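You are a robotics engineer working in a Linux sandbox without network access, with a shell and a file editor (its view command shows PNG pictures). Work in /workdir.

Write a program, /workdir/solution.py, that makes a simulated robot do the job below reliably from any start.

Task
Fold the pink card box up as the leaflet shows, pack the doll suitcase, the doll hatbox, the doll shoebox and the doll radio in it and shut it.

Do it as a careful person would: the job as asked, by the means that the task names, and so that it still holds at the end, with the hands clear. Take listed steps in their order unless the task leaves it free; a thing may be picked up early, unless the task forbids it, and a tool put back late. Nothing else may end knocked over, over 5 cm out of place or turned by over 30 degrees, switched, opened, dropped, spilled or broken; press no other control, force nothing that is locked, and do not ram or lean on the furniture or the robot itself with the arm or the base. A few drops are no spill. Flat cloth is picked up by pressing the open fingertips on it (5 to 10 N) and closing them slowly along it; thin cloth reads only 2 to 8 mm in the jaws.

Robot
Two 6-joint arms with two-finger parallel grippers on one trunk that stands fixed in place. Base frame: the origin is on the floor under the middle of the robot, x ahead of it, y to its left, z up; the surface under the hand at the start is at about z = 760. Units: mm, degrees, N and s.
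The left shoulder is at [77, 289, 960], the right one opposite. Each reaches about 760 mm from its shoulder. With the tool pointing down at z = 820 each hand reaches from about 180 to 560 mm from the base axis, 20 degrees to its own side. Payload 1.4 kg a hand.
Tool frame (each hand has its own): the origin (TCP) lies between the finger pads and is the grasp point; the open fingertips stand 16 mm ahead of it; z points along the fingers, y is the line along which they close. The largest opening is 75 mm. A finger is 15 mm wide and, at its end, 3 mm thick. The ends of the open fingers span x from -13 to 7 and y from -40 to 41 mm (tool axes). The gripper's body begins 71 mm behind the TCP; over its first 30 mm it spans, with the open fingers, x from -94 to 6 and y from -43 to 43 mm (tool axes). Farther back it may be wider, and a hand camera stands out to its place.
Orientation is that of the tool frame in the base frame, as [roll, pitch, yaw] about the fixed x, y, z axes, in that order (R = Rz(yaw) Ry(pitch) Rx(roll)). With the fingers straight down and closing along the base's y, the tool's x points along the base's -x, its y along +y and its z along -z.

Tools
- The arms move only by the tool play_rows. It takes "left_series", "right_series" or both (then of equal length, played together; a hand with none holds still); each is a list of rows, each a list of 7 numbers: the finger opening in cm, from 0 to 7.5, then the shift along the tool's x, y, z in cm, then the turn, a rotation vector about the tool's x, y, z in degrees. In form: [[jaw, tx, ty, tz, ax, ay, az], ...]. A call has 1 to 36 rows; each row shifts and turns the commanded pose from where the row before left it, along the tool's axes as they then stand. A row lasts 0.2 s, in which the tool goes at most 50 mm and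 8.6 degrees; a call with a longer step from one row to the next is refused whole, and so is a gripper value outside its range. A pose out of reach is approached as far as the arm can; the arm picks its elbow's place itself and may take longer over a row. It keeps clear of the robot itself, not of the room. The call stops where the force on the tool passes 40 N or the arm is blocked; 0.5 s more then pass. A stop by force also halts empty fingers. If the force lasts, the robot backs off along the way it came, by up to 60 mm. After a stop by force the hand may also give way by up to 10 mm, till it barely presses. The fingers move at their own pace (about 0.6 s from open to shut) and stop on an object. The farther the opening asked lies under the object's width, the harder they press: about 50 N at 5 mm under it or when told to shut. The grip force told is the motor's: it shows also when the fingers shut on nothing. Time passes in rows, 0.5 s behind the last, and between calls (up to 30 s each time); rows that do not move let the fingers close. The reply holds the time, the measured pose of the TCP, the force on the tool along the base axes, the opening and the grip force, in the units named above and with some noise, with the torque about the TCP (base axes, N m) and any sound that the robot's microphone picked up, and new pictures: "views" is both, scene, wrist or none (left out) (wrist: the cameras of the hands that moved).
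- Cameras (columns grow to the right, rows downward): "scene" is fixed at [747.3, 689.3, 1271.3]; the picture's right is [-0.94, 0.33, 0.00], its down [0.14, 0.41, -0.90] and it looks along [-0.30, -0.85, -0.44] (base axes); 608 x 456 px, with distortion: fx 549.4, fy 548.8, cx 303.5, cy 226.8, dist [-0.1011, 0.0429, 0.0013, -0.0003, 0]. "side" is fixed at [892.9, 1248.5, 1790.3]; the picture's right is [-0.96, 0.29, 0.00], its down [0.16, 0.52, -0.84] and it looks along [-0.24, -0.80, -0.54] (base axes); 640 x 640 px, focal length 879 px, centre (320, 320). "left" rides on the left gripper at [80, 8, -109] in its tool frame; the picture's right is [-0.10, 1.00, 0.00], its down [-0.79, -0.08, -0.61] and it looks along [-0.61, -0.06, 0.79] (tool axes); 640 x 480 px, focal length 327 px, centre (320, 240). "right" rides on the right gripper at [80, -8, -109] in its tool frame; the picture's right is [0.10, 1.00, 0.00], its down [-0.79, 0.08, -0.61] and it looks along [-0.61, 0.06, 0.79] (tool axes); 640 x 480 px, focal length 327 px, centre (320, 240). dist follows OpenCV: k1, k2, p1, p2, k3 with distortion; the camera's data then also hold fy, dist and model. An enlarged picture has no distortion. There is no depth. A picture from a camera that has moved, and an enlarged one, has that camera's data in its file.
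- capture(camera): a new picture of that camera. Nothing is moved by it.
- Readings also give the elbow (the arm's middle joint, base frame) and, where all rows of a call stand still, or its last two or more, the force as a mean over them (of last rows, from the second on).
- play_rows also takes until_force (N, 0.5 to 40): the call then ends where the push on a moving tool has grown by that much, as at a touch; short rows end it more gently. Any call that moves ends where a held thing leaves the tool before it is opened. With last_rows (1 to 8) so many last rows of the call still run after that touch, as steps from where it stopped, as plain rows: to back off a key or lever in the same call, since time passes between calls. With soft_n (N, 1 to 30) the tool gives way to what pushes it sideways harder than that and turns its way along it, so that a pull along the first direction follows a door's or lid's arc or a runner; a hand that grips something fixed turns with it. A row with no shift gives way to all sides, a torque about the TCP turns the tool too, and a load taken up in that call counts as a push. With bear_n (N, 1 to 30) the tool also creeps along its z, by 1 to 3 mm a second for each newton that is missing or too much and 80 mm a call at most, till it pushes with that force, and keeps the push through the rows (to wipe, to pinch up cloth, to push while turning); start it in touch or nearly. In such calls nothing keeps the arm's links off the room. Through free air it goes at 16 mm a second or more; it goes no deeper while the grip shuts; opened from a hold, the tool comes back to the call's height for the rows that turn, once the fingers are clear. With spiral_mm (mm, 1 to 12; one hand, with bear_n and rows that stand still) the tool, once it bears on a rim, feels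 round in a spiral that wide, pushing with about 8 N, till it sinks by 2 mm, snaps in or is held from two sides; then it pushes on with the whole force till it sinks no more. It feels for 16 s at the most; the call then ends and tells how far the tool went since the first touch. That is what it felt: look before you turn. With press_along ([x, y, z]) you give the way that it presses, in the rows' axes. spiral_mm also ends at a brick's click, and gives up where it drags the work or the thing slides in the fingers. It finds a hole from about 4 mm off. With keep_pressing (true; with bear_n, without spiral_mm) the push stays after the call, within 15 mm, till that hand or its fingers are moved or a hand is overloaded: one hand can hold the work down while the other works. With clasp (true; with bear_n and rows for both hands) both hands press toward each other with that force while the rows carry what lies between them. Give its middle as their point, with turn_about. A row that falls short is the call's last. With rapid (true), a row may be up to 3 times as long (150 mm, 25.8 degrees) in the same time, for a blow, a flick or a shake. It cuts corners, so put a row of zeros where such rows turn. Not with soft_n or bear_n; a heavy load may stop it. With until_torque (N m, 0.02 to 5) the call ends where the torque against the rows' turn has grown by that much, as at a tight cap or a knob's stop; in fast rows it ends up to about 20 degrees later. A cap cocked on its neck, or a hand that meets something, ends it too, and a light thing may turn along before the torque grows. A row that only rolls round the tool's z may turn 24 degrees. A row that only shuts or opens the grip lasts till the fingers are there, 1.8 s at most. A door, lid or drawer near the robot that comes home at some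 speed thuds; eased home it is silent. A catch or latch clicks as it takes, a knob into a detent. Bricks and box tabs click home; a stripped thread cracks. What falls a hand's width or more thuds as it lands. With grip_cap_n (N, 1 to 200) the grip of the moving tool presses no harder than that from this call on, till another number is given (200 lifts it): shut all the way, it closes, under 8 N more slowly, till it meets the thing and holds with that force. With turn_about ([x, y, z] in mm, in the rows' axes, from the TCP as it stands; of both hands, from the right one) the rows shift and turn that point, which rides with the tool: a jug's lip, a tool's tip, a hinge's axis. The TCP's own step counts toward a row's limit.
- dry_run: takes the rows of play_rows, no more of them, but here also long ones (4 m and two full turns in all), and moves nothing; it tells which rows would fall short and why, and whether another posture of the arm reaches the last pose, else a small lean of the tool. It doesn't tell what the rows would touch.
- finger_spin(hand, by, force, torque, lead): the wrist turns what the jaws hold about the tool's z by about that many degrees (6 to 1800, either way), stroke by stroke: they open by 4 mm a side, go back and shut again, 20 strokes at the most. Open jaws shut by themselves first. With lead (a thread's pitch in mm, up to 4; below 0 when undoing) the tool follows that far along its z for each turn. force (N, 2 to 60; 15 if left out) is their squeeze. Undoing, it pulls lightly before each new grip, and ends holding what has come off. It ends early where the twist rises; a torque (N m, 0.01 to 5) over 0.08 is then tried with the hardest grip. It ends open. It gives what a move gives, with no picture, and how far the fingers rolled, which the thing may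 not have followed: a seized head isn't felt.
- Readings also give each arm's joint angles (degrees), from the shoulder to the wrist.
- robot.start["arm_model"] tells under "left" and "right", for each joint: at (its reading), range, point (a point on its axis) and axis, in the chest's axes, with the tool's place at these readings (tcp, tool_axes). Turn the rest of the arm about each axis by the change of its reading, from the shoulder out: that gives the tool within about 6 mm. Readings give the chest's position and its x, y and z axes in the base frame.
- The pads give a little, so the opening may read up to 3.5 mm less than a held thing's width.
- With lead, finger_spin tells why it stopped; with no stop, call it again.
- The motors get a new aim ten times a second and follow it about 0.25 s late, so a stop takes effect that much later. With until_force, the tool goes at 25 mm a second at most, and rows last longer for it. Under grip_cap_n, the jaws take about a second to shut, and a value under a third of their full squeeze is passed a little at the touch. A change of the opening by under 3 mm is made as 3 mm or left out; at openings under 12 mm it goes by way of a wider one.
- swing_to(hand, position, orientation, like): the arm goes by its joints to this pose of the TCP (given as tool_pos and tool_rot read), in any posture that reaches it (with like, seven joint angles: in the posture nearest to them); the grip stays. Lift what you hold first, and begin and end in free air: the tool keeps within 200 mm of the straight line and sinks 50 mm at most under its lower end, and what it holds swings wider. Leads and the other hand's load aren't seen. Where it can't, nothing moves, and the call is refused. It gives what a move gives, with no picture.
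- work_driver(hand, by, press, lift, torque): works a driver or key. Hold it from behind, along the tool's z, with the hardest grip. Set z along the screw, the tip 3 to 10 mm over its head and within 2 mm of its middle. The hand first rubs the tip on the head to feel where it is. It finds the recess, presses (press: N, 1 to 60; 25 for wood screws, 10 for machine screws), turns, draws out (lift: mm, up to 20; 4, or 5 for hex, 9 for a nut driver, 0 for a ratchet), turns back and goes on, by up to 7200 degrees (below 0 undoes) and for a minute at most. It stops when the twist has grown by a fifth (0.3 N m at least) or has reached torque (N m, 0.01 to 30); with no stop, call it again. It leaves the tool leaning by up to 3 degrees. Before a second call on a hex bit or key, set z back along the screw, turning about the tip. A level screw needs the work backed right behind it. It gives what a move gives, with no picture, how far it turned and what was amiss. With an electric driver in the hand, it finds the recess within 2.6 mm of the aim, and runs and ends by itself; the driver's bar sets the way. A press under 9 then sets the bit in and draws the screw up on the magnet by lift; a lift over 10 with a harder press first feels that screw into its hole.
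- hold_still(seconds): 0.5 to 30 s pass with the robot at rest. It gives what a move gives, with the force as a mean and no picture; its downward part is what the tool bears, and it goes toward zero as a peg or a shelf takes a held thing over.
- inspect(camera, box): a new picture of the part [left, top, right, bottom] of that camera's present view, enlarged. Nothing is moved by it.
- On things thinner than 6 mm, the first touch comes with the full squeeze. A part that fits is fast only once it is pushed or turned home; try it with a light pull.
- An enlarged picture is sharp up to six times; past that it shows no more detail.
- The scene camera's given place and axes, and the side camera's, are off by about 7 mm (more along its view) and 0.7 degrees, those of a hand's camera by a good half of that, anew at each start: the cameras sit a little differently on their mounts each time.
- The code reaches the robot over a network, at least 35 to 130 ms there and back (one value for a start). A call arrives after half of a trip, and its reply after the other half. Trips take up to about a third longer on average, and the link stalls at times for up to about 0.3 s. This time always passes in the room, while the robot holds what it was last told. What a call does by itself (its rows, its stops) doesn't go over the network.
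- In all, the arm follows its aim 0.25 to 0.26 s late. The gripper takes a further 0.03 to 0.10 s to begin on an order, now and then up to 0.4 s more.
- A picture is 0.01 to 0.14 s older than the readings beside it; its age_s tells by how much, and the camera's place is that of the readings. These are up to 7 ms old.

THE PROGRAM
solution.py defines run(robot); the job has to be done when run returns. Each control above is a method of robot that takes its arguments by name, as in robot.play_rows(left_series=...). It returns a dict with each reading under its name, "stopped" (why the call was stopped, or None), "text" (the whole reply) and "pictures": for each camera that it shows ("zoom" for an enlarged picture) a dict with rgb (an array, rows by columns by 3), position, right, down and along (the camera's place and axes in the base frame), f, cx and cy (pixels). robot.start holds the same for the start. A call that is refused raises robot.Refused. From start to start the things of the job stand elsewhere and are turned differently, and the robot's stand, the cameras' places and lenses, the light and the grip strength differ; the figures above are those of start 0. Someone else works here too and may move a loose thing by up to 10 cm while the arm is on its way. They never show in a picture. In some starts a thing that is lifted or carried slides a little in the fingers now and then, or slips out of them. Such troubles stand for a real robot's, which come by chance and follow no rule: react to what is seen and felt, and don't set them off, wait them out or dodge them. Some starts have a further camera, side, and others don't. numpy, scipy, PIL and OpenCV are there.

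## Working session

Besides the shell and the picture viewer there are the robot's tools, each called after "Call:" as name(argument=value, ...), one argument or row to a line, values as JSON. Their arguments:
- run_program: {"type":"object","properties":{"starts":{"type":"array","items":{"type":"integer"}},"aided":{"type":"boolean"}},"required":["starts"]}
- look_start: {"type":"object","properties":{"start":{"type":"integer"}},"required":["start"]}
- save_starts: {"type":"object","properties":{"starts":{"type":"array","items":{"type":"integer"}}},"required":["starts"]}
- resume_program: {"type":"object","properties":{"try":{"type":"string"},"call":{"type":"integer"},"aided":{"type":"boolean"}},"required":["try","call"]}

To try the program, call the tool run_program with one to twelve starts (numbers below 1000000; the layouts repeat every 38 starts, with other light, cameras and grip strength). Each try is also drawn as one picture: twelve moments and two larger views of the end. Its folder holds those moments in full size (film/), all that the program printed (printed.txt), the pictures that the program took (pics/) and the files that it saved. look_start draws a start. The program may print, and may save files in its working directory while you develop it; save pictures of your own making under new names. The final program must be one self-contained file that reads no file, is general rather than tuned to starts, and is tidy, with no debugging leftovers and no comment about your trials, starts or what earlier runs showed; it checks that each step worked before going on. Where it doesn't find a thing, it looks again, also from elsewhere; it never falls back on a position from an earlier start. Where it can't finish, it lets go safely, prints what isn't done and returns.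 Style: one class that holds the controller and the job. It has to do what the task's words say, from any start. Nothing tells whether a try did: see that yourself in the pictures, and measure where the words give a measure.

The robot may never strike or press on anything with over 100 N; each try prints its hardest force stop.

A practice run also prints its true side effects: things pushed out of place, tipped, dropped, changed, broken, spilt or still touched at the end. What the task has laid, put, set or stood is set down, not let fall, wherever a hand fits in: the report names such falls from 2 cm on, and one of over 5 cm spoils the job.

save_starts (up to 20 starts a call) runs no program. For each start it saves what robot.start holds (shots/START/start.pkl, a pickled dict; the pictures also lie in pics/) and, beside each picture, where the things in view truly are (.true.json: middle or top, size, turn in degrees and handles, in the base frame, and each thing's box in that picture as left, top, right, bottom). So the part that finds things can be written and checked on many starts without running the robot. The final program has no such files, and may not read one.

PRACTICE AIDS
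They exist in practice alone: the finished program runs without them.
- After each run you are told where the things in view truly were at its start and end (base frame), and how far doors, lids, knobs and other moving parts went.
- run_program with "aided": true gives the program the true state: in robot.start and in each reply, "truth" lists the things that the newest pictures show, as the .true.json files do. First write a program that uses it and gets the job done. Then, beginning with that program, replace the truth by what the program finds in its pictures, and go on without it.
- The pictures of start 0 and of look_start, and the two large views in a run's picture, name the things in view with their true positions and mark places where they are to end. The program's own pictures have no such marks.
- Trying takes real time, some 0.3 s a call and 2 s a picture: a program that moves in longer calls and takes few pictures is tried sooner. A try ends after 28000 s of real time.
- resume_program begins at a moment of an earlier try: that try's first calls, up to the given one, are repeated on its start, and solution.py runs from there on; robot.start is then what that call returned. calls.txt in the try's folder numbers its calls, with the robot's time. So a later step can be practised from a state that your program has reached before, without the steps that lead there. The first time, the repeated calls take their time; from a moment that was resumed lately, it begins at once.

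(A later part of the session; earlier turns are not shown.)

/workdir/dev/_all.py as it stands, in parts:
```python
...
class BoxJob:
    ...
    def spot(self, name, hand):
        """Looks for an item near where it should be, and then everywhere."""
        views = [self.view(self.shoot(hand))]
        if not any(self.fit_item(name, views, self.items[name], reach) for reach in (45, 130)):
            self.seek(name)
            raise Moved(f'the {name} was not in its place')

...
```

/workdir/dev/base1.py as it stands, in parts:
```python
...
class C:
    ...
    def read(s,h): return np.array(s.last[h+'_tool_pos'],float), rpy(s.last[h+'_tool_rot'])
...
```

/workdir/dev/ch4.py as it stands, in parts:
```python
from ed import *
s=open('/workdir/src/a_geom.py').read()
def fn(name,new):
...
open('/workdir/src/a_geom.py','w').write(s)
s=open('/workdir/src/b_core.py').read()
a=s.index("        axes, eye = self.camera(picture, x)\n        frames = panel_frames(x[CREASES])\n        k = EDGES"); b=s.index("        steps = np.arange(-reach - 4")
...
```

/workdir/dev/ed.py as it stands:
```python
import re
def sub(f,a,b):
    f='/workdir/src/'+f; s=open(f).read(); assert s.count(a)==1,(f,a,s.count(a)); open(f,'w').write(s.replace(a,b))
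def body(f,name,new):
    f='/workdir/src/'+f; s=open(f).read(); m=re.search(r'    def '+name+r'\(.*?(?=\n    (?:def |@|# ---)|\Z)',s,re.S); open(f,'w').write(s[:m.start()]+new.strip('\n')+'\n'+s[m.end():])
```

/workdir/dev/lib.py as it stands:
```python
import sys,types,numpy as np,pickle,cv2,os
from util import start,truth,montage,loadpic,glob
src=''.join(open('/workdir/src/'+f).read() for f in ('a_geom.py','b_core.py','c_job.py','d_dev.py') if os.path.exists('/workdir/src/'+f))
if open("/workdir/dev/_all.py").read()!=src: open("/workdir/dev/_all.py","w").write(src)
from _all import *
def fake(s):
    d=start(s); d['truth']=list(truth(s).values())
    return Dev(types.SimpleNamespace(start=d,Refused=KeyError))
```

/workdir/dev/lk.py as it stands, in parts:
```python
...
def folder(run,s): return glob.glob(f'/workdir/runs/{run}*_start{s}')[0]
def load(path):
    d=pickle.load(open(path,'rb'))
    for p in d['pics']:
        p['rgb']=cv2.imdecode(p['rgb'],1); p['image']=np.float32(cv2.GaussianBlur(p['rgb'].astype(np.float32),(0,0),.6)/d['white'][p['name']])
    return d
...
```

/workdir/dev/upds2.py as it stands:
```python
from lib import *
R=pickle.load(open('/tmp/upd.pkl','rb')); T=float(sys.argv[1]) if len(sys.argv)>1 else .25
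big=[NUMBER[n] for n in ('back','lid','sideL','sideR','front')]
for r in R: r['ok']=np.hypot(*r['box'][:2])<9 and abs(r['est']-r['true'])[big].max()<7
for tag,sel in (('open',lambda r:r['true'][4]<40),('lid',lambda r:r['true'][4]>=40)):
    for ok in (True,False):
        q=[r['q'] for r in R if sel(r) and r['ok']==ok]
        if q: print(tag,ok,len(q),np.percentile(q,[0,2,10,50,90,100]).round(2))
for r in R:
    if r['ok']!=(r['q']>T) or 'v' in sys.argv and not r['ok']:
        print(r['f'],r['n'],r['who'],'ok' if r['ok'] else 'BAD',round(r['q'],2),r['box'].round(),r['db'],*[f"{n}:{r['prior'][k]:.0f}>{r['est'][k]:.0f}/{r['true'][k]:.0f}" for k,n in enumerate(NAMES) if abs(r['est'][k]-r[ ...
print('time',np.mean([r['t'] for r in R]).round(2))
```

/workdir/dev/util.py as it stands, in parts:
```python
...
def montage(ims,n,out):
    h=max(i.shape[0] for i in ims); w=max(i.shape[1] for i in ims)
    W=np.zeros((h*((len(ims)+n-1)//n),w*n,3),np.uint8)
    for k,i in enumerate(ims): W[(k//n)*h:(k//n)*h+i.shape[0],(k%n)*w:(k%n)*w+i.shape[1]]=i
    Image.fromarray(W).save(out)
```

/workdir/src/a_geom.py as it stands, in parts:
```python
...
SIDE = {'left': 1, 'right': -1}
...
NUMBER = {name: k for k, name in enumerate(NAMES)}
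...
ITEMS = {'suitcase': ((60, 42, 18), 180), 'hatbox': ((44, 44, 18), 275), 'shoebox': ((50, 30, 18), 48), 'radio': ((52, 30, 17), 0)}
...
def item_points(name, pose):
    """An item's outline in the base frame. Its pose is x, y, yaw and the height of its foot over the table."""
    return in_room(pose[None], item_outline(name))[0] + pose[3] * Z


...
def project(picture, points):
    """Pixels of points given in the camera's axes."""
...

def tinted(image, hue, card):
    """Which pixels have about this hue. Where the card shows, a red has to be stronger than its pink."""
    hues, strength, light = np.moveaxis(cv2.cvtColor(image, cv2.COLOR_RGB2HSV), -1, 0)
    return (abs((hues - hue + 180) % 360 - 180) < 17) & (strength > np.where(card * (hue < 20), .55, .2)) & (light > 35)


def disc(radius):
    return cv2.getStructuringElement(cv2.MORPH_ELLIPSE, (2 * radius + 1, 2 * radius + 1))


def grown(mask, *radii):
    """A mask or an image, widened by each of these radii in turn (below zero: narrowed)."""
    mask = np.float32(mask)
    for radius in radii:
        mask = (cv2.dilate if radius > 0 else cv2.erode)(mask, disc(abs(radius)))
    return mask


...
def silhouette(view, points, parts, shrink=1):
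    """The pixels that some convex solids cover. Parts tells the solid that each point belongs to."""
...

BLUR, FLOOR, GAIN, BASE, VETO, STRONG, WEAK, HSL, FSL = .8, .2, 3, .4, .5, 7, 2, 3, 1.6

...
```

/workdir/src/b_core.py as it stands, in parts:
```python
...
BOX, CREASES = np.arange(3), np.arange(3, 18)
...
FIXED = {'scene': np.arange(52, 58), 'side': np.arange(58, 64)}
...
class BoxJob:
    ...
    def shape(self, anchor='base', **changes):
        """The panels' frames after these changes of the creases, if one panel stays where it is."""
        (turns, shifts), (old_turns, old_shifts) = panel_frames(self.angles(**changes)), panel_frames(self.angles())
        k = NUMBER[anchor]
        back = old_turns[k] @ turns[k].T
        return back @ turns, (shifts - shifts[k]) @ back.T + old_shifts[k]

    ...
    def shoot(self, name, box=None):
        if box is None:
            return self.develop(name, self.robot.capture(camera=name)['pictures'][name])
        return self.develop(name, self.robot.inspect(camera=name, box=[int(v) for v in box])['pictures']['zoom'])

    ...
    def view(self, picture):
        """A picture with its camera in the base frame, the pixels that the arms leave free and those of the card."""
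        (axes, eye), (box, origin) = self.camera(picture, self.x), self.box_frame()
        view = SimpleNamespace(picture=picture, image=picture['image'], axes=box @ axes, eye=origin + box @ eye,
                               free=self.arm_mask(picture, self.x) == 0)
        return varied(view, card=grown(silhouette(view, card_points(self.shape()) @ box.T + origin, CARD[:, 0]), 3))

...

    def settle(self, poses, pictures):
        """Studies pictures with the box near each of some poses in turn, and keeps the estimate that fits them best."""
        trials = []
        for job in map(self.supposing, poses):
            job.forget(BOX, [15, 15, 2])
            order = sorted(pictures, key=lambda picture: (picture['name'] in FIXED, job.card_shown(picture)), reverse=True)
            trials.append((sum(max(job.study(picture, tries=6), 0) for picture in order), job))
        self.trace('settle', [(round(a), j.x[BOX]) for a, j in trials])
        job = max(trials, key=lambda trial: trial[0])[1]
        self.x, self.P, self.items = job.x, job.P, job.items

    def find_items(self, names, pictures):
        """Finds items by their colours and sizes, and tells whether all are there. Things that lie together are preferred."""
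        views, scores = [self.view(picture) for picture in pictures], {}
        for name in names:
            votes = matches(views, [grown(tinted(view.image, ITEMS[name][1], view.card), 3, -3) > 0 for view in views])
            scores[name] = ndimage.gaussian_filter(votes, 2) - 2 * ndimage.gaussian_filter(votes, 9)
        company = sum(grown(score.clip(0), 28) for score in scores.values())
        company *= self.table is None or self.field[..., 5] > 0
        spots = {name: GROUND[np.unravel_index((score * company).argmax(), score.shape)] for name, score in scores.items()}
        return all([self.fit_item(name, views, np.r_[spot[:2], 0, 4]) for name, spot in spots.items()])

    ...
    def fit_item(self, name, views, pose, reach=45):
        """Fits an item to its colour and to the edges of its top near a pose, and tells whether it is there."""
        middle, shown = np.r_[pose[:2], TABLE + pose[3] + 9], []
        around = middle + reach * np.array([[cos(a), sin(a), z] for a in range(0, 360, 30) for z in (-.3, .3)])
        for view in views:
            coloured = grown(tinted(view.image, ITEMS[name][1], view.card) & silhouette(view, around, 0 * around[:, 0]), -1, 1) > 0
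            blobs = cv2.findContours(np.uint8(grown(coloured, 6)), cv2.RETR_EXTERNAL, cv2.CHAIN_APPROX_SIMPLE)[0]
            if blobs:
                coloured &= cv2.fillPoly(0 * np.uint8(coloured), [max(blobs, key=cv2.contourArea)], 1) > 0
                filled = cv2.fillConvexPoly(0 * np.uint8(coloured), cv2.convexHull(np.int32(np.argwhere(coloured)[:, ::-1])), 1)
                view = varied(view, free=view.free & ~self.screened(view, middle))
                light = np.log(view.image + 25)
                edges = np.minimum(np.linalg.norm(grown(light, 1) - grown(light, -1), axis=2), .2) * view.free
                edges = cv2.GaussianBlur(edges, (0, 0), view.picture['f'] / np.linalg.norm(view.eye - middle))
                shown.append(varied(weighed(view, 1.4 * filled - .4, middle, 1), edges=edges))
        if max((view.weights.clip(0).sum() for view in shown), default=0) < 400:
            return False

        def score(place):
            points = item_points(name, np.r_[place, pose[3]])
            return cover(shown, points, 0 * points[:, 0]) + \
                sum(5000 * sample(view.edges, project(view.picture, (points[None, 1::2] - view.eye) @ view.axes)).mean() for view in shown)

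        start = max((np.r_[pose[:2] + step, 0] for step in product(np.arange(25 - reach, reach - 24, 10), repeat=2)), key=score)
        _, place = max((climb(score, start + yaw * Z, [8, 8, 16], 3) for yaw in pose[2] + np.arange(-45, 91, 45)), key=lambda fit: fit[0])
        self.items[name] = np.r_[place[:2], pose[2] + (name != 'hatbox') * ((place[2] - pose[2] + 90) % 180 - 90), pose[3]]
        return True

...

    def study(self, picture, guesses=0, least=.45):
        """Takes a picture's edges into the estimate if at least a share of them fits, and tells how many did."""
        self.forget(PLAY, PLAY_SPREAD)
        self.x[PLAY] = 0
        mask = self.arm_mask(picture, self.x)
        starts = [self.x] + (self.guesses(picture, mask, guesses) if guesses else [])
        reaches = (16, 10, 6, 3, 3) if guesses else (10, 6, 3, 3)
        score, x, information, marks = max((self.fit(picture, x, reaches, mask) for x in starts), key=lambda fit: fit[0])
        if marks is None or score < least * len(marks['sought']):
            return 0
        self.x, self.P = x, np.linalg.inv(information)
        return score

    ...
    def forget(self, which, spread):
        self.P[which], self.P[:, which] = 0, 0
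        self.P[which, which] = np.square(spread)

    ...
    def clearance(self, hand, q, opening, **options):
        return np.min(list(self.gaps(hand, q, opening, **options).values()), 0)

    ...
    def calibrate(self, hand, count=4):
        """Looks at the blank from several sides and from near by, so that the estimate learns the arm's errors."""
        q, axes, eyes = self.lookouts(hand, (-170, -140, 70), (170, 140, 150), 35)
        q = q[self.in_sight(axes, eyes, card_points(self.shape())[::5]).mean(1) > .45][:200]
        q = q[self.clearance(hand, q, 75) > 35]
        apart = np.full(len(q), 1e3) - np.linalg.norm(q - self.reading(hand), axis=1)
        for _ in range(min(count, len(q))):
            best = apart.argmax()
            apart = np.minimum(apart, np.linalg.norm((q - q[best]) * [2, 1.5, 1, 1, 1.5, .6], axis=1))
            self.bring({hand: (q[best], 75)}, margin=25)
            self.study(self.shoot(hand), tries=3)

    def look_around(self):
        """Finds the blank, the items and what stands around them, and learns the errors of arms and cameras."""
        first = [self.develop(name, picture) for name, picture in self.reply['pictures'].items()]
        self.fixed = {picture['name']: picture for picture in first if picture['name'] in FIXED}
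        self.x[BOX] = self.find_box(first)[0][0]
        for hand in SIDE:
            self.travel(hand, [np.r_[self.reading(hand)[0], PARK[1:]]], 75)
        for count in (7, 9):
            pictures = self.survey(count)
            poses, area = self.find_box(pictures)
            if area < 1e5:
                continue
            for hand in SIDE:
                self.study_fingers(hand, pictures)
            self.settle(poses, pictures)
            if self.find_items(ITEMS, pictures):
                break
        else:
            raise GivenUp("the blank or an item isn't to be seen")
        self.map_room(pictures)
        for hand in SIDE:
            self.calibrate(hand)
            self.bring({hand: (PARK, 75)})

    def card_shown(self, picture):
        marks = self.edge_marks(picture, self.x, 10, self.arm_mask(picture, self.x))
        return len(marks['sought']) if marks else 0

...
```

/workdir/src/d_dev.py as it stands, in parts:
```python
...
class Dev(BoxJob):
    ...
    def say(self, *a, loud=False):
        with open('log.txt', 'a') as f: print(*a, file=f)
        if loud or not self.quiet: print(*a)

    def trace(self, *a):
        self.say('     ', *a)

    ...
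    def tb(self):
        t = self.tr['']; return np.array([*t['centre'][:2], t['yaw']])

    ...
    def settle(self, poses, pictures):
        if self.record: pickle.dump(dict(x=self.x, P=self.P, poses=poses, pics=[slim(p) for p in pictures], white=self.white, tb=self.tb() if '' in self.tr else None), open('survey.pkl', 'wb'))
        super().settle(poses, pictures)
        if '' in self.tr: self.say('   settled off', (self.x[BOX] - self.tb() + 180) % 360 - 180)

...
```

```bash
cd /workdir/dev; python - <<'E'
from ed import *
sub('b_core.py',"def study(self, picture, guesses=0, least=.45):","def study(self, picture, guesses=0):")
sub('b_core.py',"if at least a share of them fits","if enough of them fit")
sub('b_core.py',"score < least * len(marks['sought'])","score < (.52 if guesses else LEASTF) * len(marks['sought'])")
sub('a_geom.py',"BLUR, FLOOR,","LEASTF = .35\nBLUR, FLOOR,")
body('b_core.py','settle','''
    def settle(self, poses, pictures):
        """Studies pictures with the box near each of some poses in turn, and keeps the estimate that fits them best,
        if it fits several of each hand's."""
        trials = []
        for job in map(self.supposing, poses):
            job.forget(BOX, [15, 15, 2])
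            order = sorted(pictures, key=lambda picture: (picture['name'] in FIXED, job.card_shown(picture)), reverse=True)
            scores = [job.study(picture, 3) for picture in order]
            scores = [score or job.study(picture, 3) for score, picture in zip(scores, order)]
            trials.append((sum(scores), job, [picture['name'] for score, picture in zip(scores, order) if score > 60]))
        self.trace('settle', [(round(a), j.x[BOX], ''.join(n[0] for n in names)) for a, j, names in trials])
        _, job, fitted = max(trials, key=lambda trial: trial[0])
        if min(map(fitted.count, SIDE)) < 3:
            return False
        self.x, self.P = job.x, job.P
        return True
''')
sub('b_core.py','''            self.settle(poses, pictures)
            if self.find_items(ITEMS, pictures):
''','''            if self.settle(poses, pictures) and self.find_items(ITEMS, pictures):
''')
sub('b_core.py',"self.clearance(hand, q, 75) > 35]","self.clearance(hand, q, 75) > 30]")
sub('b_core.py',"self.study(self.shoot(hand), tries=3)","self.trace('calibrated', hand, round(self.study(self.shoot(hand), 2)))")
sub('d_dev.py',"""        super().settle(poses, pictures)
        if '' in self.tr: self.say('   settled off', (self.x[BOX] - self.tb() + 180) % 360 - 180)""","""        ok = super().settle(poses, pictures)
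        if '' in self.tr: self.say('   settled off', ok, (self.x[BOX] - self.tb() + 180) % 360 - 180)
        return ok""")
E
grep -n "tries=" ../src/b_core.py ../src/c_job.py | head; python -c "import lib"; cat >> upds2.py <<'E'
E=[abs(r['est'][NUMBER[n]]-r['true'][NUMBER[n]]) for r in R for n in r['names']]
print('named',len(E),np.percentile(E,[50,80,90]).round(1),'doubtful',sum(len(r['db']) for r in R),'box',np.percentile([np.hypot(*r['box'][:2]) for r in R],[50,90]).round(1))
E
python upd2.py RUNS='"076_start1 076_start25 076_start33 076_start5"' MOST=66; python upds2.py | cut -c1-170 | head -40
```

```text
../src/c_job.py:871:            return SimpleNamespace(name=name, done=done, moves=moves, action=action, needs=needs, after=after, tries=0, passed=False)
open True 225 [0.3 0.4 0.4 0.5 0.5 0.6]
open False 6 [0.4 0.4 0.4 0.5 0.5 0.5]
lid True 15 [0.3 0.3 0.4 0.5 0.5 0.5]
lid False 4 [0.1 0.1 0.2 0.3 0.4 0.5]
076_start1 12 fold_ear BAD 0.47 [ 3. -2.  0.] ['rearL'] sideL:85>85/92 earL:175>175/-42
076_start1 15 fold_ear BAD 0.51 [ 3. -2.  0.] ['rearR'] sideL:91>85/92 earL:175>175/-42
076_start1 16 fold_ear BAD 0.52 [ 3. -2.  0.] [] sideL:91>85/92 earL:175>175/-42
076_start1 66 shut_lid BAD 0.46 [ 4. -3.  1.] ['back', 'lid'] back:90>65/91 lid:60>89/62
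076_start25 2 set_ajar BAD 0.51 [-1. -2. -0.] ['sideL'] sideL:10>79/16
076_start33 4 fold_flat BAD 0.42 [ 0. -1. -0.] ['sideL'] sideL:90>95/86
076_start33 64 work BAD 0.36 [ 1.  2. -0.] [] lid:93>89/62 flap:55>55/32
076_start5 8 fold_flat BAD 0.43 [1. 1. 0.] ['sideR'] sideR:90>119/86 earR:0>0/-42 rearR:-0>-0/-42
time 1.48
named 101 [0.9 3.1 4.8] doubtful 16 box [1.8 4.1]
```

```bash
cd /workdir/dev; python lg.py 076 5 790 900 | grep -v "miss \[\|withdraw\|pin " | cut -c1-150 | head -50;  python lg.py 076 33 800 1000 | grep  "item\|TROUBLE\|STEP\|r lead\|l lead\|set_down" | cut -c1-150 | head -70
```

```text
790 l set_down tip [51 -19 10] err [3 0 0] F [0 1 1] w 43
793 l set_down tip [49 -18 76] err [1 1 -2] F [-1 3 0] w 56
 item hatbox True [328 -124 698 4] off [-3 1] 2 z 772 tilt 0
 STEP shoebox
 chose right q [35 30 116 39 125 98] lean 35 at [38 33 24] hold None 0s
 item shoebox True [407 213 -10 4] off [-6 6] -1 z 773 tilt 0
801 r carry tip [-177 -265 79] err [-8 -1 3] F [-1 0 0] w 75
 item shoebox True [407 213 -8 4] off [-6 6] 1 z 773 tilt 0
804 r carry tip [-174 -264 76] err [-6 0 1] F [6 2 0] w 75
806 r lead tip [-184 -273 35] err [-7 1 1] F [3 2 0] w 75
808 r lead tip [-172 -272 21] err [-1 3 -11] F [-7 -2 -2] w 75
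810 r lead tip [-182 -276 42] err [-7 1 2] F [3 2 0] w 75
812 r lead tip [-180 -279 10] err [-5 2 -1] F [-2 0 0] w 75
815 r carry tip [-173 -260 67] err [-4 4 -9] F [-7 -3 -1] w 50
 look 47 n4 q44 off [0 2 1]
825 r set_down tip [33 43 9] err [-6 1 -3] F [0 1 0] w 50
828 r set_down tip [33 44 77] err [-6 2 -2] F [-1 0 -1] w 62
 item shoebox True [370 -166 568 4] off [-3 0] 1 z 772 tilt 0
 STEP radio
 chose left q [51 60 59 49 90 8] lean 13 at [-4 -26 24] hold None 0s
 item radio True [498 218 74 4] off [-8 15] 71 z 772 tilt 0
TROUBLE the radio has moved
 look 48 n4 q51 off [0 2 1]
 STEP radio
 chose left q [52 65 49 58 88 -10] lean 8 at [-4 -30 24] hold None 0s
 item radio True [503 204 2 4] off [-3 1] -1 z 772 tilt 0
TROUBLE the radio has moved
 look 49 n4 q51 off [0 2 1]
 STEP radio
 chose left q [52 59 59 45 94 12] lean 17 at [-9 -12 25] hold None 0s
 item radio True [496 216 89 4] off [-10 13] 86 z 772 tilt 0
TROUBLE the radio has moved
 look 50 n4 q51 off [0 2 1]
 STEP radio
 chose left q [52 62 53 54 88 -7] lean 10 at [1 -29 24] hold None 0s
 item radio True [502 217 131 4] off [-4 14] -52 z 772 tilt 0
TROUBLE the radio has moved
 look 51 n4 q51 off [0 2 1]
 STEP radio
 chose left q [51 59 59 48 91 9] lean 13 at [-5 -25 24] hold None 0s
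 item radio True [500 234 178 4] off [-6 31] -5 z 772 tilt 0
TROUBLE the radio has moved
 look 52 n4 q50 off [0 2 1]
 STEP radio
 chose left q [51 61 57 37 96 17] lean 25 at [-22 25 24] hold None 0s
 item radio True [492 222 101 4] off [-14 19] -82 z 772 tilt 0
TROUBLE the radio has moved
 look 53 n4 q48 off [0 2 1]
 STEP radio
 chose left q [52 65 48 57 84 -26] lean 10 at [-5 -23 24] hold None 0s
 item suitcase True [512 218 73 4] off [7 3] 0 z 773 tilt 0
806 l lead tip [-267 -260 33] err [-1 0 1] F [0 0 1] w 72
808 l lead tip [-267 -260 7] err [-1 0 0] F [0 0 0] w 72
819 l set_down tip [47 -20 9] err [0 -1 1] F [0 0 1] w 47
822 l set_down tip [48 -21 73] err [0 -2 -3] F [0 0 0] w 54
 item suitcase True [292 -103 541 4] off [-2 3] 3 z 772 tilt 0
 STEP hatbox
 item hatbox True [478 129 0 4] off [2 1] -69 z 773 tilt 0
TROUBLE the hatbox has moved
 STEP hatbox
 item hatbox True [479 130 0 4] off [3 2] -69 z 773 tilt 0
 item hatbox True [478 130 0 4] off [2 2] -69 z 773 tilt 0
844 l lead tip [-205 -184 35] err [0 1 2] F [-1 0 0] w 74
846 l lead tip [-206 -185 10] err [0 1 3] F [0 0 0] w 74
857 l set_down tip [-52 -26 11] err [0 1 2] F [0 2 0] w 43
860 l set_down tip [-52 -28 76] err [-1 -1 0] F [1 0 0] w 56
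 item hatbox True [378 -69 552 4] off [1 -1] -70 z 772 tilt 0
 STEP shoebox
 item shoebox True [598 181 67 4] off [13 -4] 5 z 773 tilt 0
 item shoebox True [595 187 96 4] off [10 2] 34 z 773 tilt 0
TROUBLE the shoebox has moved
 STEP shoebox
 item shoebox True [589 185 64 4] off [4 0] 2 z 773 tilt 0
TROUBLE the shoebox has moved
 STEP shoebox
 item shoebox True [588 187 61 4] off [3 2] -1 z 773 tilt 0
 item shoebox True [600 201 58 4] off [15 16] -4 z 773 tilt 0
899 l lead tip [-343 -220 37] err [-1 -1 3] F [0 1 1] w 75
901 l lead tip [-343 -218 37] err [-2 1 6] F [-2 1 0] w 75
903 l lead tip [-340 -222 26] err [0 -2 -2] F [-3 2 0] w 75
905 l lead tip [-350 -214 25] err [-6 1 14] F [4 -2 3] w 75
907 l lead tip [-350 -213 25] err [-10 4 22] F [-3 1 6] w 75
909 l lead tip [-350 -214 24] err [-15 5 30] F [-2 0 8] w 75
 item shoebox True [596 212 72 4] off [12 27] 10 z 773 tilt 0
TROUBLE the fingers missed the shoebox
 STEP shoebox
 item shoebox True [596 210 70 4] off [12 25] 8 z 773 tilt 0
 item shoebox True [594 208 70 4] off [10 23] 8 z 773 tilt 0
929 l lead tip [-339 -230 39] err [-1 -2 3] F [1 0 0] w 75
931 l lead tip [-340 -226 39] err [-3 0 6] F [0 1 1] w 75
933 l lead tip [-339 -227 36] err [-3 0 6] F [-1 0 0] w 75
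935 l lead tip [-342 -223 21] err [-4 1 15] F [7 -3 5] w 75
937 l lead tip [-344 -222 20] err [-7 3 21] F [1 -1 7] w 75
939 l lead tip [-344 -222 21] err [-9 5 29] F [-2 -1 7] w 75
 item shoebox True [604 207 66 4] off [17 25] 4 z 773 tilt 0
TROUBLE the fingers missed the shoebox
 STEP shoebox
 item shoebox True [602 206 66 4] off [15 24] 4 z 773 tilt 0
 item shoebox True [602 202 64 4] off [15 20] 2 z 773 tilt 0
960 l lead tip [-340 -221 31] err [4 -2 -3] F [1 0 0] w 75
962 l lead tip [-347 -218 38] err [0 0 2] F [3 -2 0] w 75
964 l lead tip [-342 -220 27] err [3 -2 -5] F [-5 1 -1] w 75
966 l lead tip [-353 -213 24] err [-3 2 11] F [6 -3 2] w 75
968 l lead tip [-354 -213 25] err [-9 4 19] F [-3 2 5] w 75
970 l lead tip [-354 -213 24] err [-14 6 27] F [-2 -1 8] w 75
 item shoebox True [597 210 69 4] off [15 28] 8 z 773 tilt 0
TROUBLE the fingers missed the shoebox
 STEP shoebox
 item shoebox True [597 204 57 4] off [15 22] -4 z 773 tilt 0
 item shoebox True [588 190 60 4] off [6 8] -1 z 773 tilt 0
995 l lead tip [-325 -215 34] err [2 -2 0] F [1 0 1] w 75
997 l lead tip [-331 -208 13] err [0 0 4] F [3 -1 0] w 75
999 l lead tip [-331 -210 11] err [-1 -2 4] F [-2 1 1] w 75
```

```bash
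cd /workdir/dev; ls ../runs/076_start5/spot*.pkl | sed 's/.*spot//;s/.pkl//' | sort -n | tr '\n' ' '; echo; ls ../runs/076_start33/spot*.pkl | sed 's/.*spot//;s/.pkl//' | sort -n | tr '\n' ' '; cat > sp.py <<'E'
"""sp.py RUN:START:CALL ... : draw spot fits"""
from lk import *
def spotload(a):
    r,s,n=a.split(':'); d=load(f'{folder(r,s)}/spot{int(n):03d}.pkl'); c=job(d); c.items[d['name']]=d['pose'].copy(); c.trace=lambda *a:None; return d,c
def pic(d,c,size=480):
    p=d['pics'][0]; v=c.view(p); name=d['name']; ok=BoxJob.fit_item(c,name,[v],d['pose']); t=d['t']
    tp=np.r_[t['centre'][:2],t['yaw'],d['pose'][3]]
    im=p['rgb'].copy(); m=tinted(v.image,ITEMS[name][1],v.card); z=2
    im=cv2.resize(im,None,fx=z,fy=z,interpolation=cv2.INTER_CUBIC)
    cv2.drawContours(im,cv2.findContours(cv2.resize(np.uint8(m),None,fx=z,fy=z),cv2.RETR_LIST,cv2.CHAIN_APPROX_NONE)[0],-1,(255,255,255),1)
    cv2.drawContours(im,cv2.findContours(cv2.resize(np.uint8(~v.free),None,fx=z,fy=z),cv2.RETR_LIST,cv2.CHAIN_APPROX_NONE)[0],-1,(0,0,255),1)
    for pose,col in ((c.items[name],(0,255,0)),(tp,(255,0,255))):
        u=(project(p,(item_points(name,pose)-v.eye)@v.axes)+.5)*z
        cv2.polylines(im,[np.int32(u[1::2])],True,col,1,cv2.LINE_AA)
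    cx,cy=np.clip(u.mean(0).astype(int),size//2,np.array(im.shape[1::-1])-size//2)
    print(name,ok,(c.items[name]-tp)[:3].round(),'prior',(d['pose']-tp)[:3].round())
    return im[cy-size//2:cy+size//2,cx-size//2:cx+size//2]
if __name__=='__main__':
    montage([pic(*spotload(a)) for a in sys.argv[1:]],3,'/workdir/m1.png')
E
```

```text
731 734 763 768 771 794 799 802 829 834 845 856 865 874 888 902 911 925 934 948 957 971 980 994 1008 1017 1031 1040 1043 1060 1074 1088 1102 1116 1130 1144 1158 1172 1186 1200 1214 1228 
799 802 823 828 837 840 861 866 869 878 892 895 913 922 925 943 953 956 974 988 991 1014 1019 1022 1045 
```

```bash
cd /workdir/dev; python sp.py 076:5:834 076:5:856 076:5:874 076:33:866 076:33:895 076:33:925
```

```text
radio True [-8. 15. 71.] prior [-5.  2.  0.]
radio True [-10.  13.  86.] prior [-3.  1. -1.]
radio True [ -6.  31. 175.] prior [ -4.  14. 128.]
shoebox True [ 13.  -4. 185.] prior [ -7.  -7. 186.]
shoebox True [ 15.  16. 176.] prior [  3.   2. 179.]
shoebox True [ 10.  23. 188.] prior [ 12.  25. 188.]
```

View /workdir/m1.png

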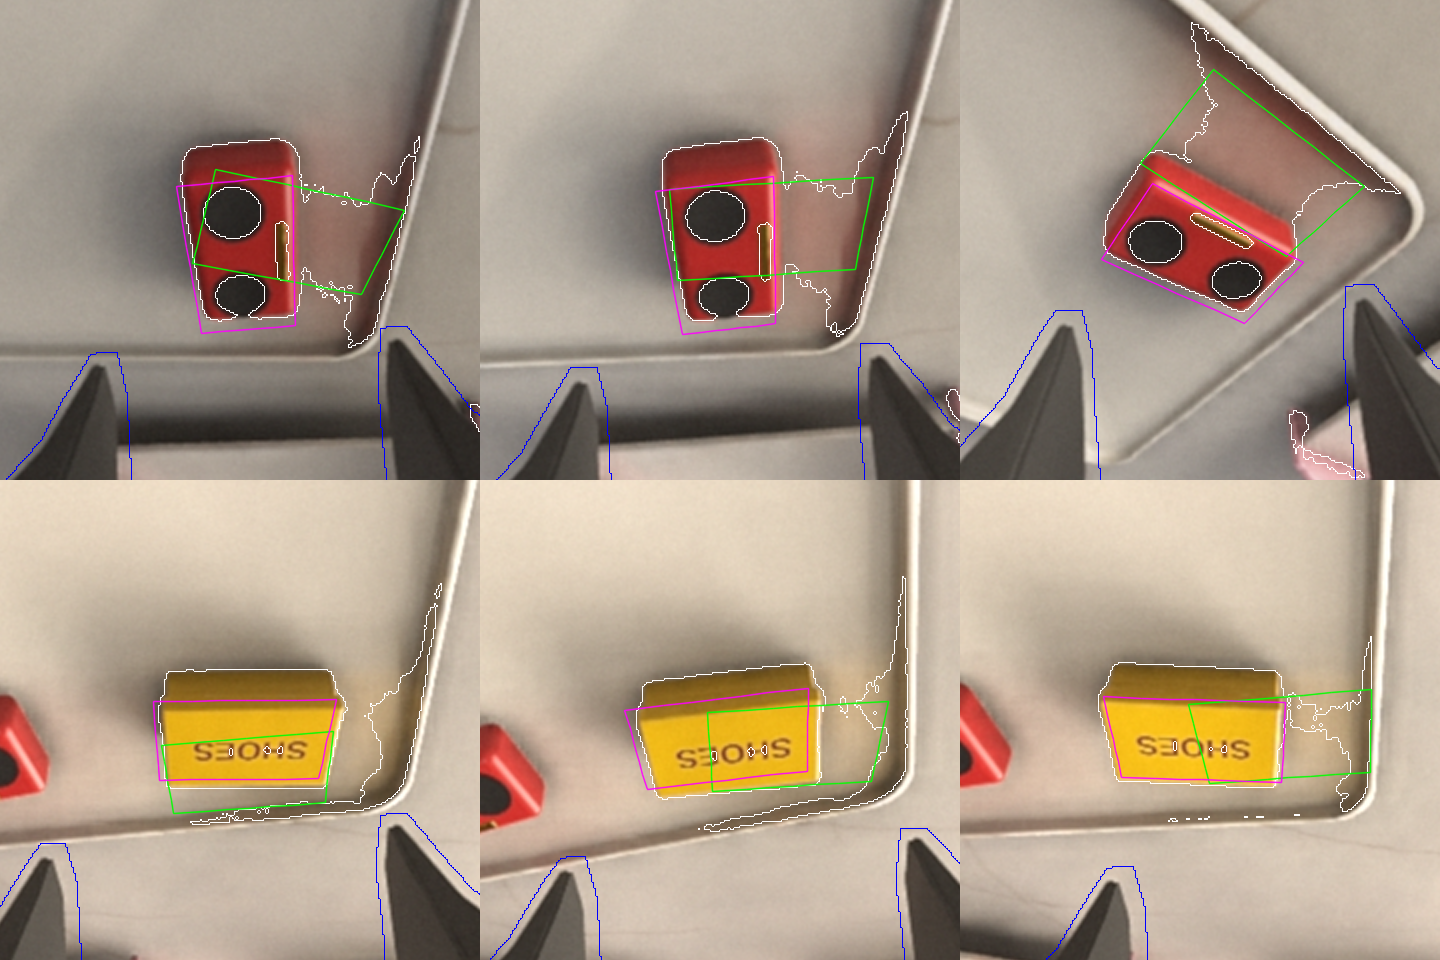

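```bash
cd /workdir/dev; ls /workdir/runs/*/spot*.pkl | sed 's/.*runs.//;s/.spot.*//' | uniq -c | tr '\n' ' '; cat > spe.py <<'E'
import os; os.environ['OMP_NUM_THREADS']=os.environ['OPENBLAS_NUM_THREADS']='1'
from lk import *
import _all
from multiprocessing import Pool
cv2.setNumThreads(1)
for a in sys.argv[1:]:
    if '=' in a: k,v=a.split('='); setattr(_all,k,eval(v))
def one(f):
    d=load(f); c=job(d); name=d['name']; t=d['t']; tp=np.r_[t['centre'][:2],t['yaw'],d['pose'][3]]
    pose=tp+np.r_[np.random.default_rng(int(f[-7:-4])).normal(0,6,3),0]; c.items[name]=pose
    ok=BoxJob.fit_item(c,name,[c.view(d['pics'][0])],pose); e=(c.items[name]-tp)[:3]; e[2]=0 if name=='hatbox' else (e[2]+90)%180-90
    m=re.search(r'runs/(\d+)_start(\d+)/spot(\d+)',f)
    return ':'.join(m.groups()),name,ok,e
F=[f for f in sorted(glob.glob('/workdir/runs/0[6-9]*/spot*.pkl')) if '076_start4' not in f and not ('076_start5' in f and int(f.split('spot')[1][:-4])>950)]
with Pool(2) as p: R=p.map(one,F)
E=np.array([[np.hypot(*r[3][:2]),abs(r[3][2])] for r in R]); print(len(R),np.percentile(E,[50,80,90,97],axis=0).T.round(1))
for r,e in zip(R,E):
    if e[0]>8 or e[1]>8 or not r[2]: print(*r)
E
time python spe.py
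```

```text
     15 070_start34      14 072_start25       9 072_start3      13 076_start1      12 076_start25      25 076_start33      12 076_start4      42 076_start5 108 [[ 4.9  8.4 16.1 22.7]
 [ 0.8  2.3  3.9 81.1]]
070:34:725 shoebox True [6.1 6.4 1.4]
072:25:760 suitcase True [ 13.5 -18.5 -10.8]
072:25:946 shoebox False [-1.9 -1.9 -2.8]
072:25:960 suitcase False [-4.5  3.3 -6. ]
072:3:1014 suitcase True [-8.8 -2.9 -1.4]
072:3:1017 suitcase True [-9.4 -3.   0.8]
072:3:1040 suitcase True [-14.9  -3.4  -2.5]
072:3:1110 shoebox True [-7.5 -3.2 -0.6]
076:1:1145 suitcase True [ 1.5 -9.8  2.4]
076:1:770 suitcase True [-2.  -8.3  0.3]
076:33:866 shoebox True [12.8 15.6 -0.6]
076:33:869 shoebox True [14.  19.2 -7.3]
076:33:892 shoebox True [12.4 23.7  4.2]
076:33:953 shoebox True [13.8 16.1 -3.8]
076:33:974 shoebox True [ 8.4  7.2 -2.1]
076:5:799 shoebox True [-6.3  5.9  0.4]
076:5:802 shoebox True [-6.7  6.2 -0.2]
076:5:834 radio True [-9.5 12.8 83.8]
076:5:856 radio True [-9.8 13.  86.3]
076:5:874 radio True [-7.3 14.2 77.1]
076:5:888 radio True [-9.4 16.  86.4]
076:5:902 radio True [-4.5 21.6 58. ]
076:5:925 radio True [-4.3 29.9 -3.6]
076:5:934 radio True [-7.6 16.1 82.1]
076:5:948 radio True [-4.1 16.7 60.7]
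real	0m9.200s
user	0m16.552s
sys	0m0.312s
```

```bash
cd /workdir/dev; python - <<'E'
from ed import *
s=open('/workdir/src/a_geom.py').read()
i=s.index('def tinted'); j=s.index('def disc')
s=s[:i]+'''def tint(image, hue, card):
    """How strong the colour is in the pixels of about this hue. Where the card shows, a red has to be stronger than its pink."""
    hues, strength, light = np.moveaxis(cv2.cvtColor(image, cv2.COLOR_RGB2HSV), -1, 0)
    return strength * (abs((hues - hue + 180) % 360 - 180) < 17) * (strength > np.where(card * (hue < 20), .55, .2)) * (light > 35)


TSH, TGL = .62, 1.
'''+s[j:]
open('/workdir/src/a_geom.py','w').write(s)
sub('b_core.py',"grown(tinted(view.image, ITEMS[name][1], view.card), 3, -3) > 0","grown(tint(view.image, ITEMS[name][1], view.card), 3, -3) > 0")
sub('b_core.py','''            coloured = grown(tinted(view.image, ITEMS[name][1], view.card) & silhouette(view, around, 0 * around[:, 0]), -1, 1) > 0
''','''            strength = grown(tint(view.image, ITEMS[name][1], view.card) * silhouette(view, around, 0 * around[:, 0]), -1, 1)
            coloured = strength > TSH * grown(strength, -1).max()
''')
E
sed -i 's/m=tinted(v.image,ITEMS\[name\]\[1\],v.card)/m=tint(v.image,ITEMS[name][1],v.card); m=m>TSH*grown(m,-2).max()/' sp.py
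for t in .5 .62 .72; do echo $t; python spe.py TSH=$t; done
```

```text
.5
108 [[4.3 6.2 8.  9.9]
 [0.6 1.5 2.5 5.4]]
070:34:725 shoebox True [6.1 6.4 2.4]
072:25:760 suitcase True [ 13.5 -18.5 -10.8]
072:25:946 shoebox False [-1.9 -1.9 -2.8]
072:25:960 suitcase False [-4.5  3.3 -6. ]
072:3:1014 suitcase True [-8.8 -2.9 -2.4]
072:3:1017 suitcase True [-9.4 -4.  -3.2]
072:3:1040 suitcase True [-14.9  -3.4  -2.5]
072:3:1110 shoebox True [-7.5 -3.2 -0.6]
076:1:1145 suitcase True [ 1.5 -9.8  2.4]
076:1:770 suitcase True [-2.  -8.3  0.3]
076:1:839 radio True [-4.  -4.8 -8.4]
076:5:799 shoebox True [-6.3  5.9 -0.6]
076:5:802 shoebox True [-6.7  7.2 -0.2]
.62
108 [[ 4.2  6.3  8.1 10.2]
 [ 0.6  1.6  2.4  3.7]]
070:34:725 shoebox True [6.1 6.4 2.4]
072:25:760 suitcase True [ 13.5 -18.5 -10.8]
072:25:822 shoebox True [16.3  5.3  2.5]
072:25:946 shoebox False [-1.9 -1.9 -2.8]
072:25:960 suitcase False [-4.5  3.3 -6. ]
072:3:1014 suitcase True [-8.8 -3.9 -1.4]
072:3:1017 suitcase True [-8.4 -4.  -1.2]
072:3:1040 suitcase True [-14.9  -3.4  -2.5]
072:3:1110 shoebox True [-7.5 -3.2 -0.6]
076:1:1145 suitcase True [7.5 3.2 3.4]
076:1:770 suitcase True [-2.  -8.3  0.3]
076:1:839 radio True [-4.  -4.8  9.6]
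076:25:802 shoebox True [10.3 -0.8  2.8]
076:5:799 shoebox True [-6.3  5.9 -0.6]
076:5:802 shoebox True [-6.7  7.2 -0.2]
.72
108 [[4.2 6.3 7.9 9.2]
 [0.6 1.8 2.6 5.5]]
070:34:725 shoebox True [6.1 6.4 2.4]
072:25:760 suitcase True [ 13.5 -18.5 -10.8]
072:25:946 shoebox False [-1.9 -1.9 -2.8]
072:25:960 suitcase False [-4.5  3.3 -6. ]
072:3:1014 suitcase True [-7.8 -2.9 -0.4]
072:3:1017 suitcase True [-8.4 -4.  -2.2]
072:3:1040 suitcase True [-14.9  -3.4  -2.5]
072:3:1110 shoebox True [-7.5 -4.2 -0.6]
076:1:1145 suitcase True [7.5 3.2 3.4]
076:1:770 suitcase True [-2.  -8.3  0.3]
076:1:839 radio True [-4.  -4.8  9.6]
076:5:799 shoebox True [-6.3  5.9 -0.6]
076:5:802 shoebox True [-11.7   3.2 -42.2]
```

```bash
cd /workdir/dev; python sp.py 072:25:822 076:25:802 076:5:802 076:1:1145 076:1:770 076:1:839
```

```text
shoebox True [ 18.  -5. 991.] prior [  9.   1. 902.]
shoebox True [  3.  -6. 901.] prior [  2.  -6. 901.]
shoebox True [-6.  7. -1.] prior [-6.  6. -1.]
suitcase True [   1.  -10. 1981.] prior [  14.   12. 1970.]
suitcase True [ -2.  -9. 901.] prior [ -0. -11. 901.]
radio True [  -4.   -5. -173.] prior [  -6.   -4. -181.]
```

View /workdir/m1.png

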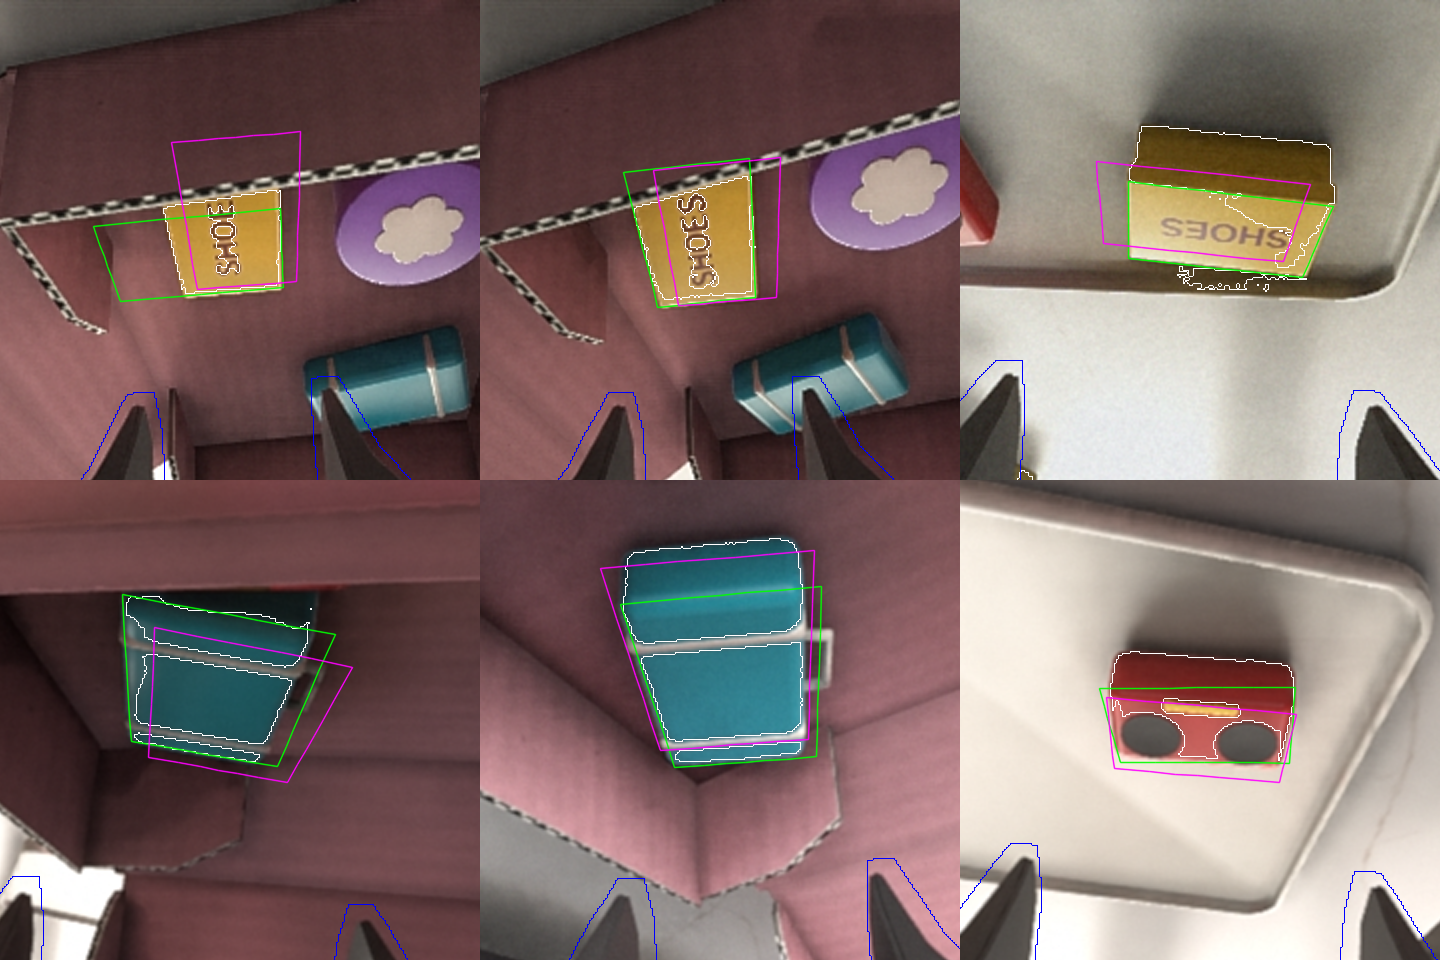

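```bash
cd /workdir/dev; python lg.py 076 1 1100 2000 | grep -v "miss \[\|lead\|pin " | tail -22 | cut -c1-150; echo; python lg.py 076 2 330 460 | grep -v "miss \[" | cut -c1-190 | head -40; grep -h "fall short" ../runs/076_start2/printed.txt | head -3
```

```text
TROUBLE the box doesn't look as it should
1665 r withdraw tip [-10 23 78] err [0 -1 2] F [-1 -1 0] w 0
1667 r withdraw tip [-5 43 155] err [1 2 0] F [-1 0 -1] w 0 back=70 lid=44
1669 l withdraw tip [20 -69 53] err [-1 -1 4] F [-1 -1 1] w 0
1671 l withdraw tip [29 -88 124] err [1 -2 -4] F [0 0 -1] w 0
 look 124 n4 q25 off [3 -3 1] back:69/70 lid:44/44 flap:46/53
 look 125 n8 q16 off [3 -2 1] back:45/49 lid:41/35 flap:46/53 back=49 lid=35
 look 126 n14 q26 off [3 -2 1] back:44/49 lid:42/35 flap:46/53
 STEP lid
 chose right q [56 -40 156 37 113 -99] lean 34 at [26 138 163] hold (([5, -72, 65]), 47) 1s
 look 127 n4 q38 off [3 -2 1] back:44/49 lid:42/35 flap:46/53
1727 r shut_lid tip [26 134 147] err [2 2 -1] F [-1 1 1] w 0
1731 r shut_lid tip [28 18 79] err [4 3 -5] F [1 0 4] w 0 back=90 lid=62
 look 128 n2 q26 ['back', 'lid'] off [2 -2 1] back:91/90 lid:61/62 flap:46/53
1735 l shut_lid tip [-1 -119 72] err [0 -3 -4] F [2 1 0] w 0 flap=51
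 chose left q [26 49 70 56 35 -40] lean 54 at [11 -105 105] hold None 0s
 look 129 n3 q17 off [3 -2 1] flap:46/51
TROUBLE the box doesn't look as it should
1742 r withdraw tip [24 18 82] err [1 -1 1] F [-1 1 1] w 0
1744 r withdraw tip [35 27 163] err [2 0 1] F [-1 1 -1] w 0 back=67 lid=43 box [370 -74 138]
 look 130 n4 q14 off [-3 -8 0] back:89/67 lid:97/43 flap:46/51
 look 131 n8 q25 off [-5 -13 1] back:89/49 lid:98/35 flap:46/51 back=49 lid=35

339 r lead tip [34 -10 10] err [0 -1 -2] F [1 0 1] w 0
341 r pin tip [36 -8 0] err [1 0 -3] F [0 0 18] w 0
343 l fold_ear tip [-144 -96 32] err [-1 -2 3] F [1 0 1] w 0
345 l fold_ear tip [-86 -39 43] err [13 -6 7] F [2 -8 0] w 8 sideL=83 earL=172
347 l fold_ear tip [-90 -37 66] err [-1 -4 -5] F [0 0 0] w 12 sideL=76 earL=95
 look 22 n3 q45 ['earL'] off [0 1 0] earL:97/95
 vantage ['earL']
 look 23 n4 q25 off [0 1 0] earL:90/94
355 r unpin tip [34 -9 35] err [0 -1 -1] F [0 0 -1] w 0
 look 24 n10 q38 off [0 1 0] earL:93/94
 STEP earR
 chose right q [-4 -4 152 30 86 1] lean 2 at [143 -86 43] hold (([-37, -94, 18]), 47) 0s
TROUBLE the right arm would fall short: row 9, 10, 11 (row 9: the arm would meet the robot's body; short by 22 mm and 2 degrees; no clear posture reaches the last pose fr
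 look 25 n4 q57 off [0 1 0] earR:-43/-42
 STEP earR
 chose right q [-7 -4 152 34 95 46] lean 9 at [143 -85 43] hold (([-70, -99, 20]), 31) 0s
TROUBLE the right arm would fall short: row 3, 4, 5, 6, 7, 8, 9 (row 3: the arm would meet the robot's body; short by 3 mm and 2 degrees; another posture of the arm reach
 look 26 n4 q56 off [0 1 0] earR:-43/-42
 STEP earR
 chose right q [-17 2 150 33 71 -20] lean 18 at [143 -87 43] hold (([-68, -93, 19]), 26) 0s
TROUBLE the right arm would fall short: row 1, 2, 3, 4, 5 (row 1: the arm would meet the robot's body; short by 7 mm and 3 degrees; no clear posture reaches the last pose
 look 27 n4 q57 off [0 1 0] earR:-43/-42
 STEP earR
 chose right q [-17 -2 152 36 89 62] lean 9 at [142 -86 43] hold (([-44, 3, 19]), 37) 0s
TROUBLE the right arm would fall short: row 1, 3, 4, 5, 6, 7, 8, 9 (row 1: the arm would meet the robot's body; short by 5 mm and 2 degrees; another posture of the arm re
 look 28 n4 q57 off [0 1 0] earR:-43/-42
 STEP earR
 chose right q [-26 3 151 32 66 -16] lean 23 at [146 -86 42] hold (([-38, -89, 19]), 39) 0s
TROUBLE the right arm would fall short: row 1, 2, 3, 4, 5 (row 1: the arm would meet the robot's body; short by 7 mm and 2 degrees; no clear posture reaches the last pose
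 look 29 n4 q57 off [0 1 0] earR:-43/-42
 STEP earR
 chose right q [-19 6 147 39 86 51] lean 14 at [142 -84 43] hold (([-64, -89, 19]), 34) 0s
TROUBLE the right arm would fall short: row 1, 3 (row 1: the arm would meet the robot's body; short by 5 mm and 2 degrees; another posture of the arm reaches the last pos
 look 30 n4 q57 off [0 1 0] earR:-43/-42
 STEP earR
 chose right q [3 -14 159 26 90 -4] lean 7 at [144 -89 43] hold (([-35 , -9, 18]), 47) 0s
TROUBLE the right arm would fall short: row 1, 2, 3, 4, 5 (row 1: the arm would meet the robot's body; short by 4 mm and 3 degrees; no clear posture reaches the last pose
 look 31 n4 q57 off [0 1 0] earR:-43/-42
 STEP earR
 chose right q [-4 -9 156 35 99 67] lean 12 at [143 -86 43] hold (([-38, 25, 18]), 36) 0s
the right arm would fall short: row 9, 10, 11 (row 9: the arm would meet the robot's body; short by 22.0 mm and 2.0 degrees; no clear posture reaches the last pose from here; it does with the tool turned by [1.0, 15.0, 1.0] degrees about the base axes)
the right arm would fall short: row 3, 4, 5, 6, 7, 8, 9 (row 3: the arm would meet the robot's body; short by 3.0 mm and 2.0 degrees; another posture of the arm reaches the last pose)
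the right arm would fall short: row 1, 2, 3, 4, 5 (row 1: the arm would meet the robot's body; short by 7.0 mm and 3.0 degrees; no clear posture reaches the last pose from here; it does with the tool turned by [0.0, 14.0, 5.0] degrees about the base axes)
```

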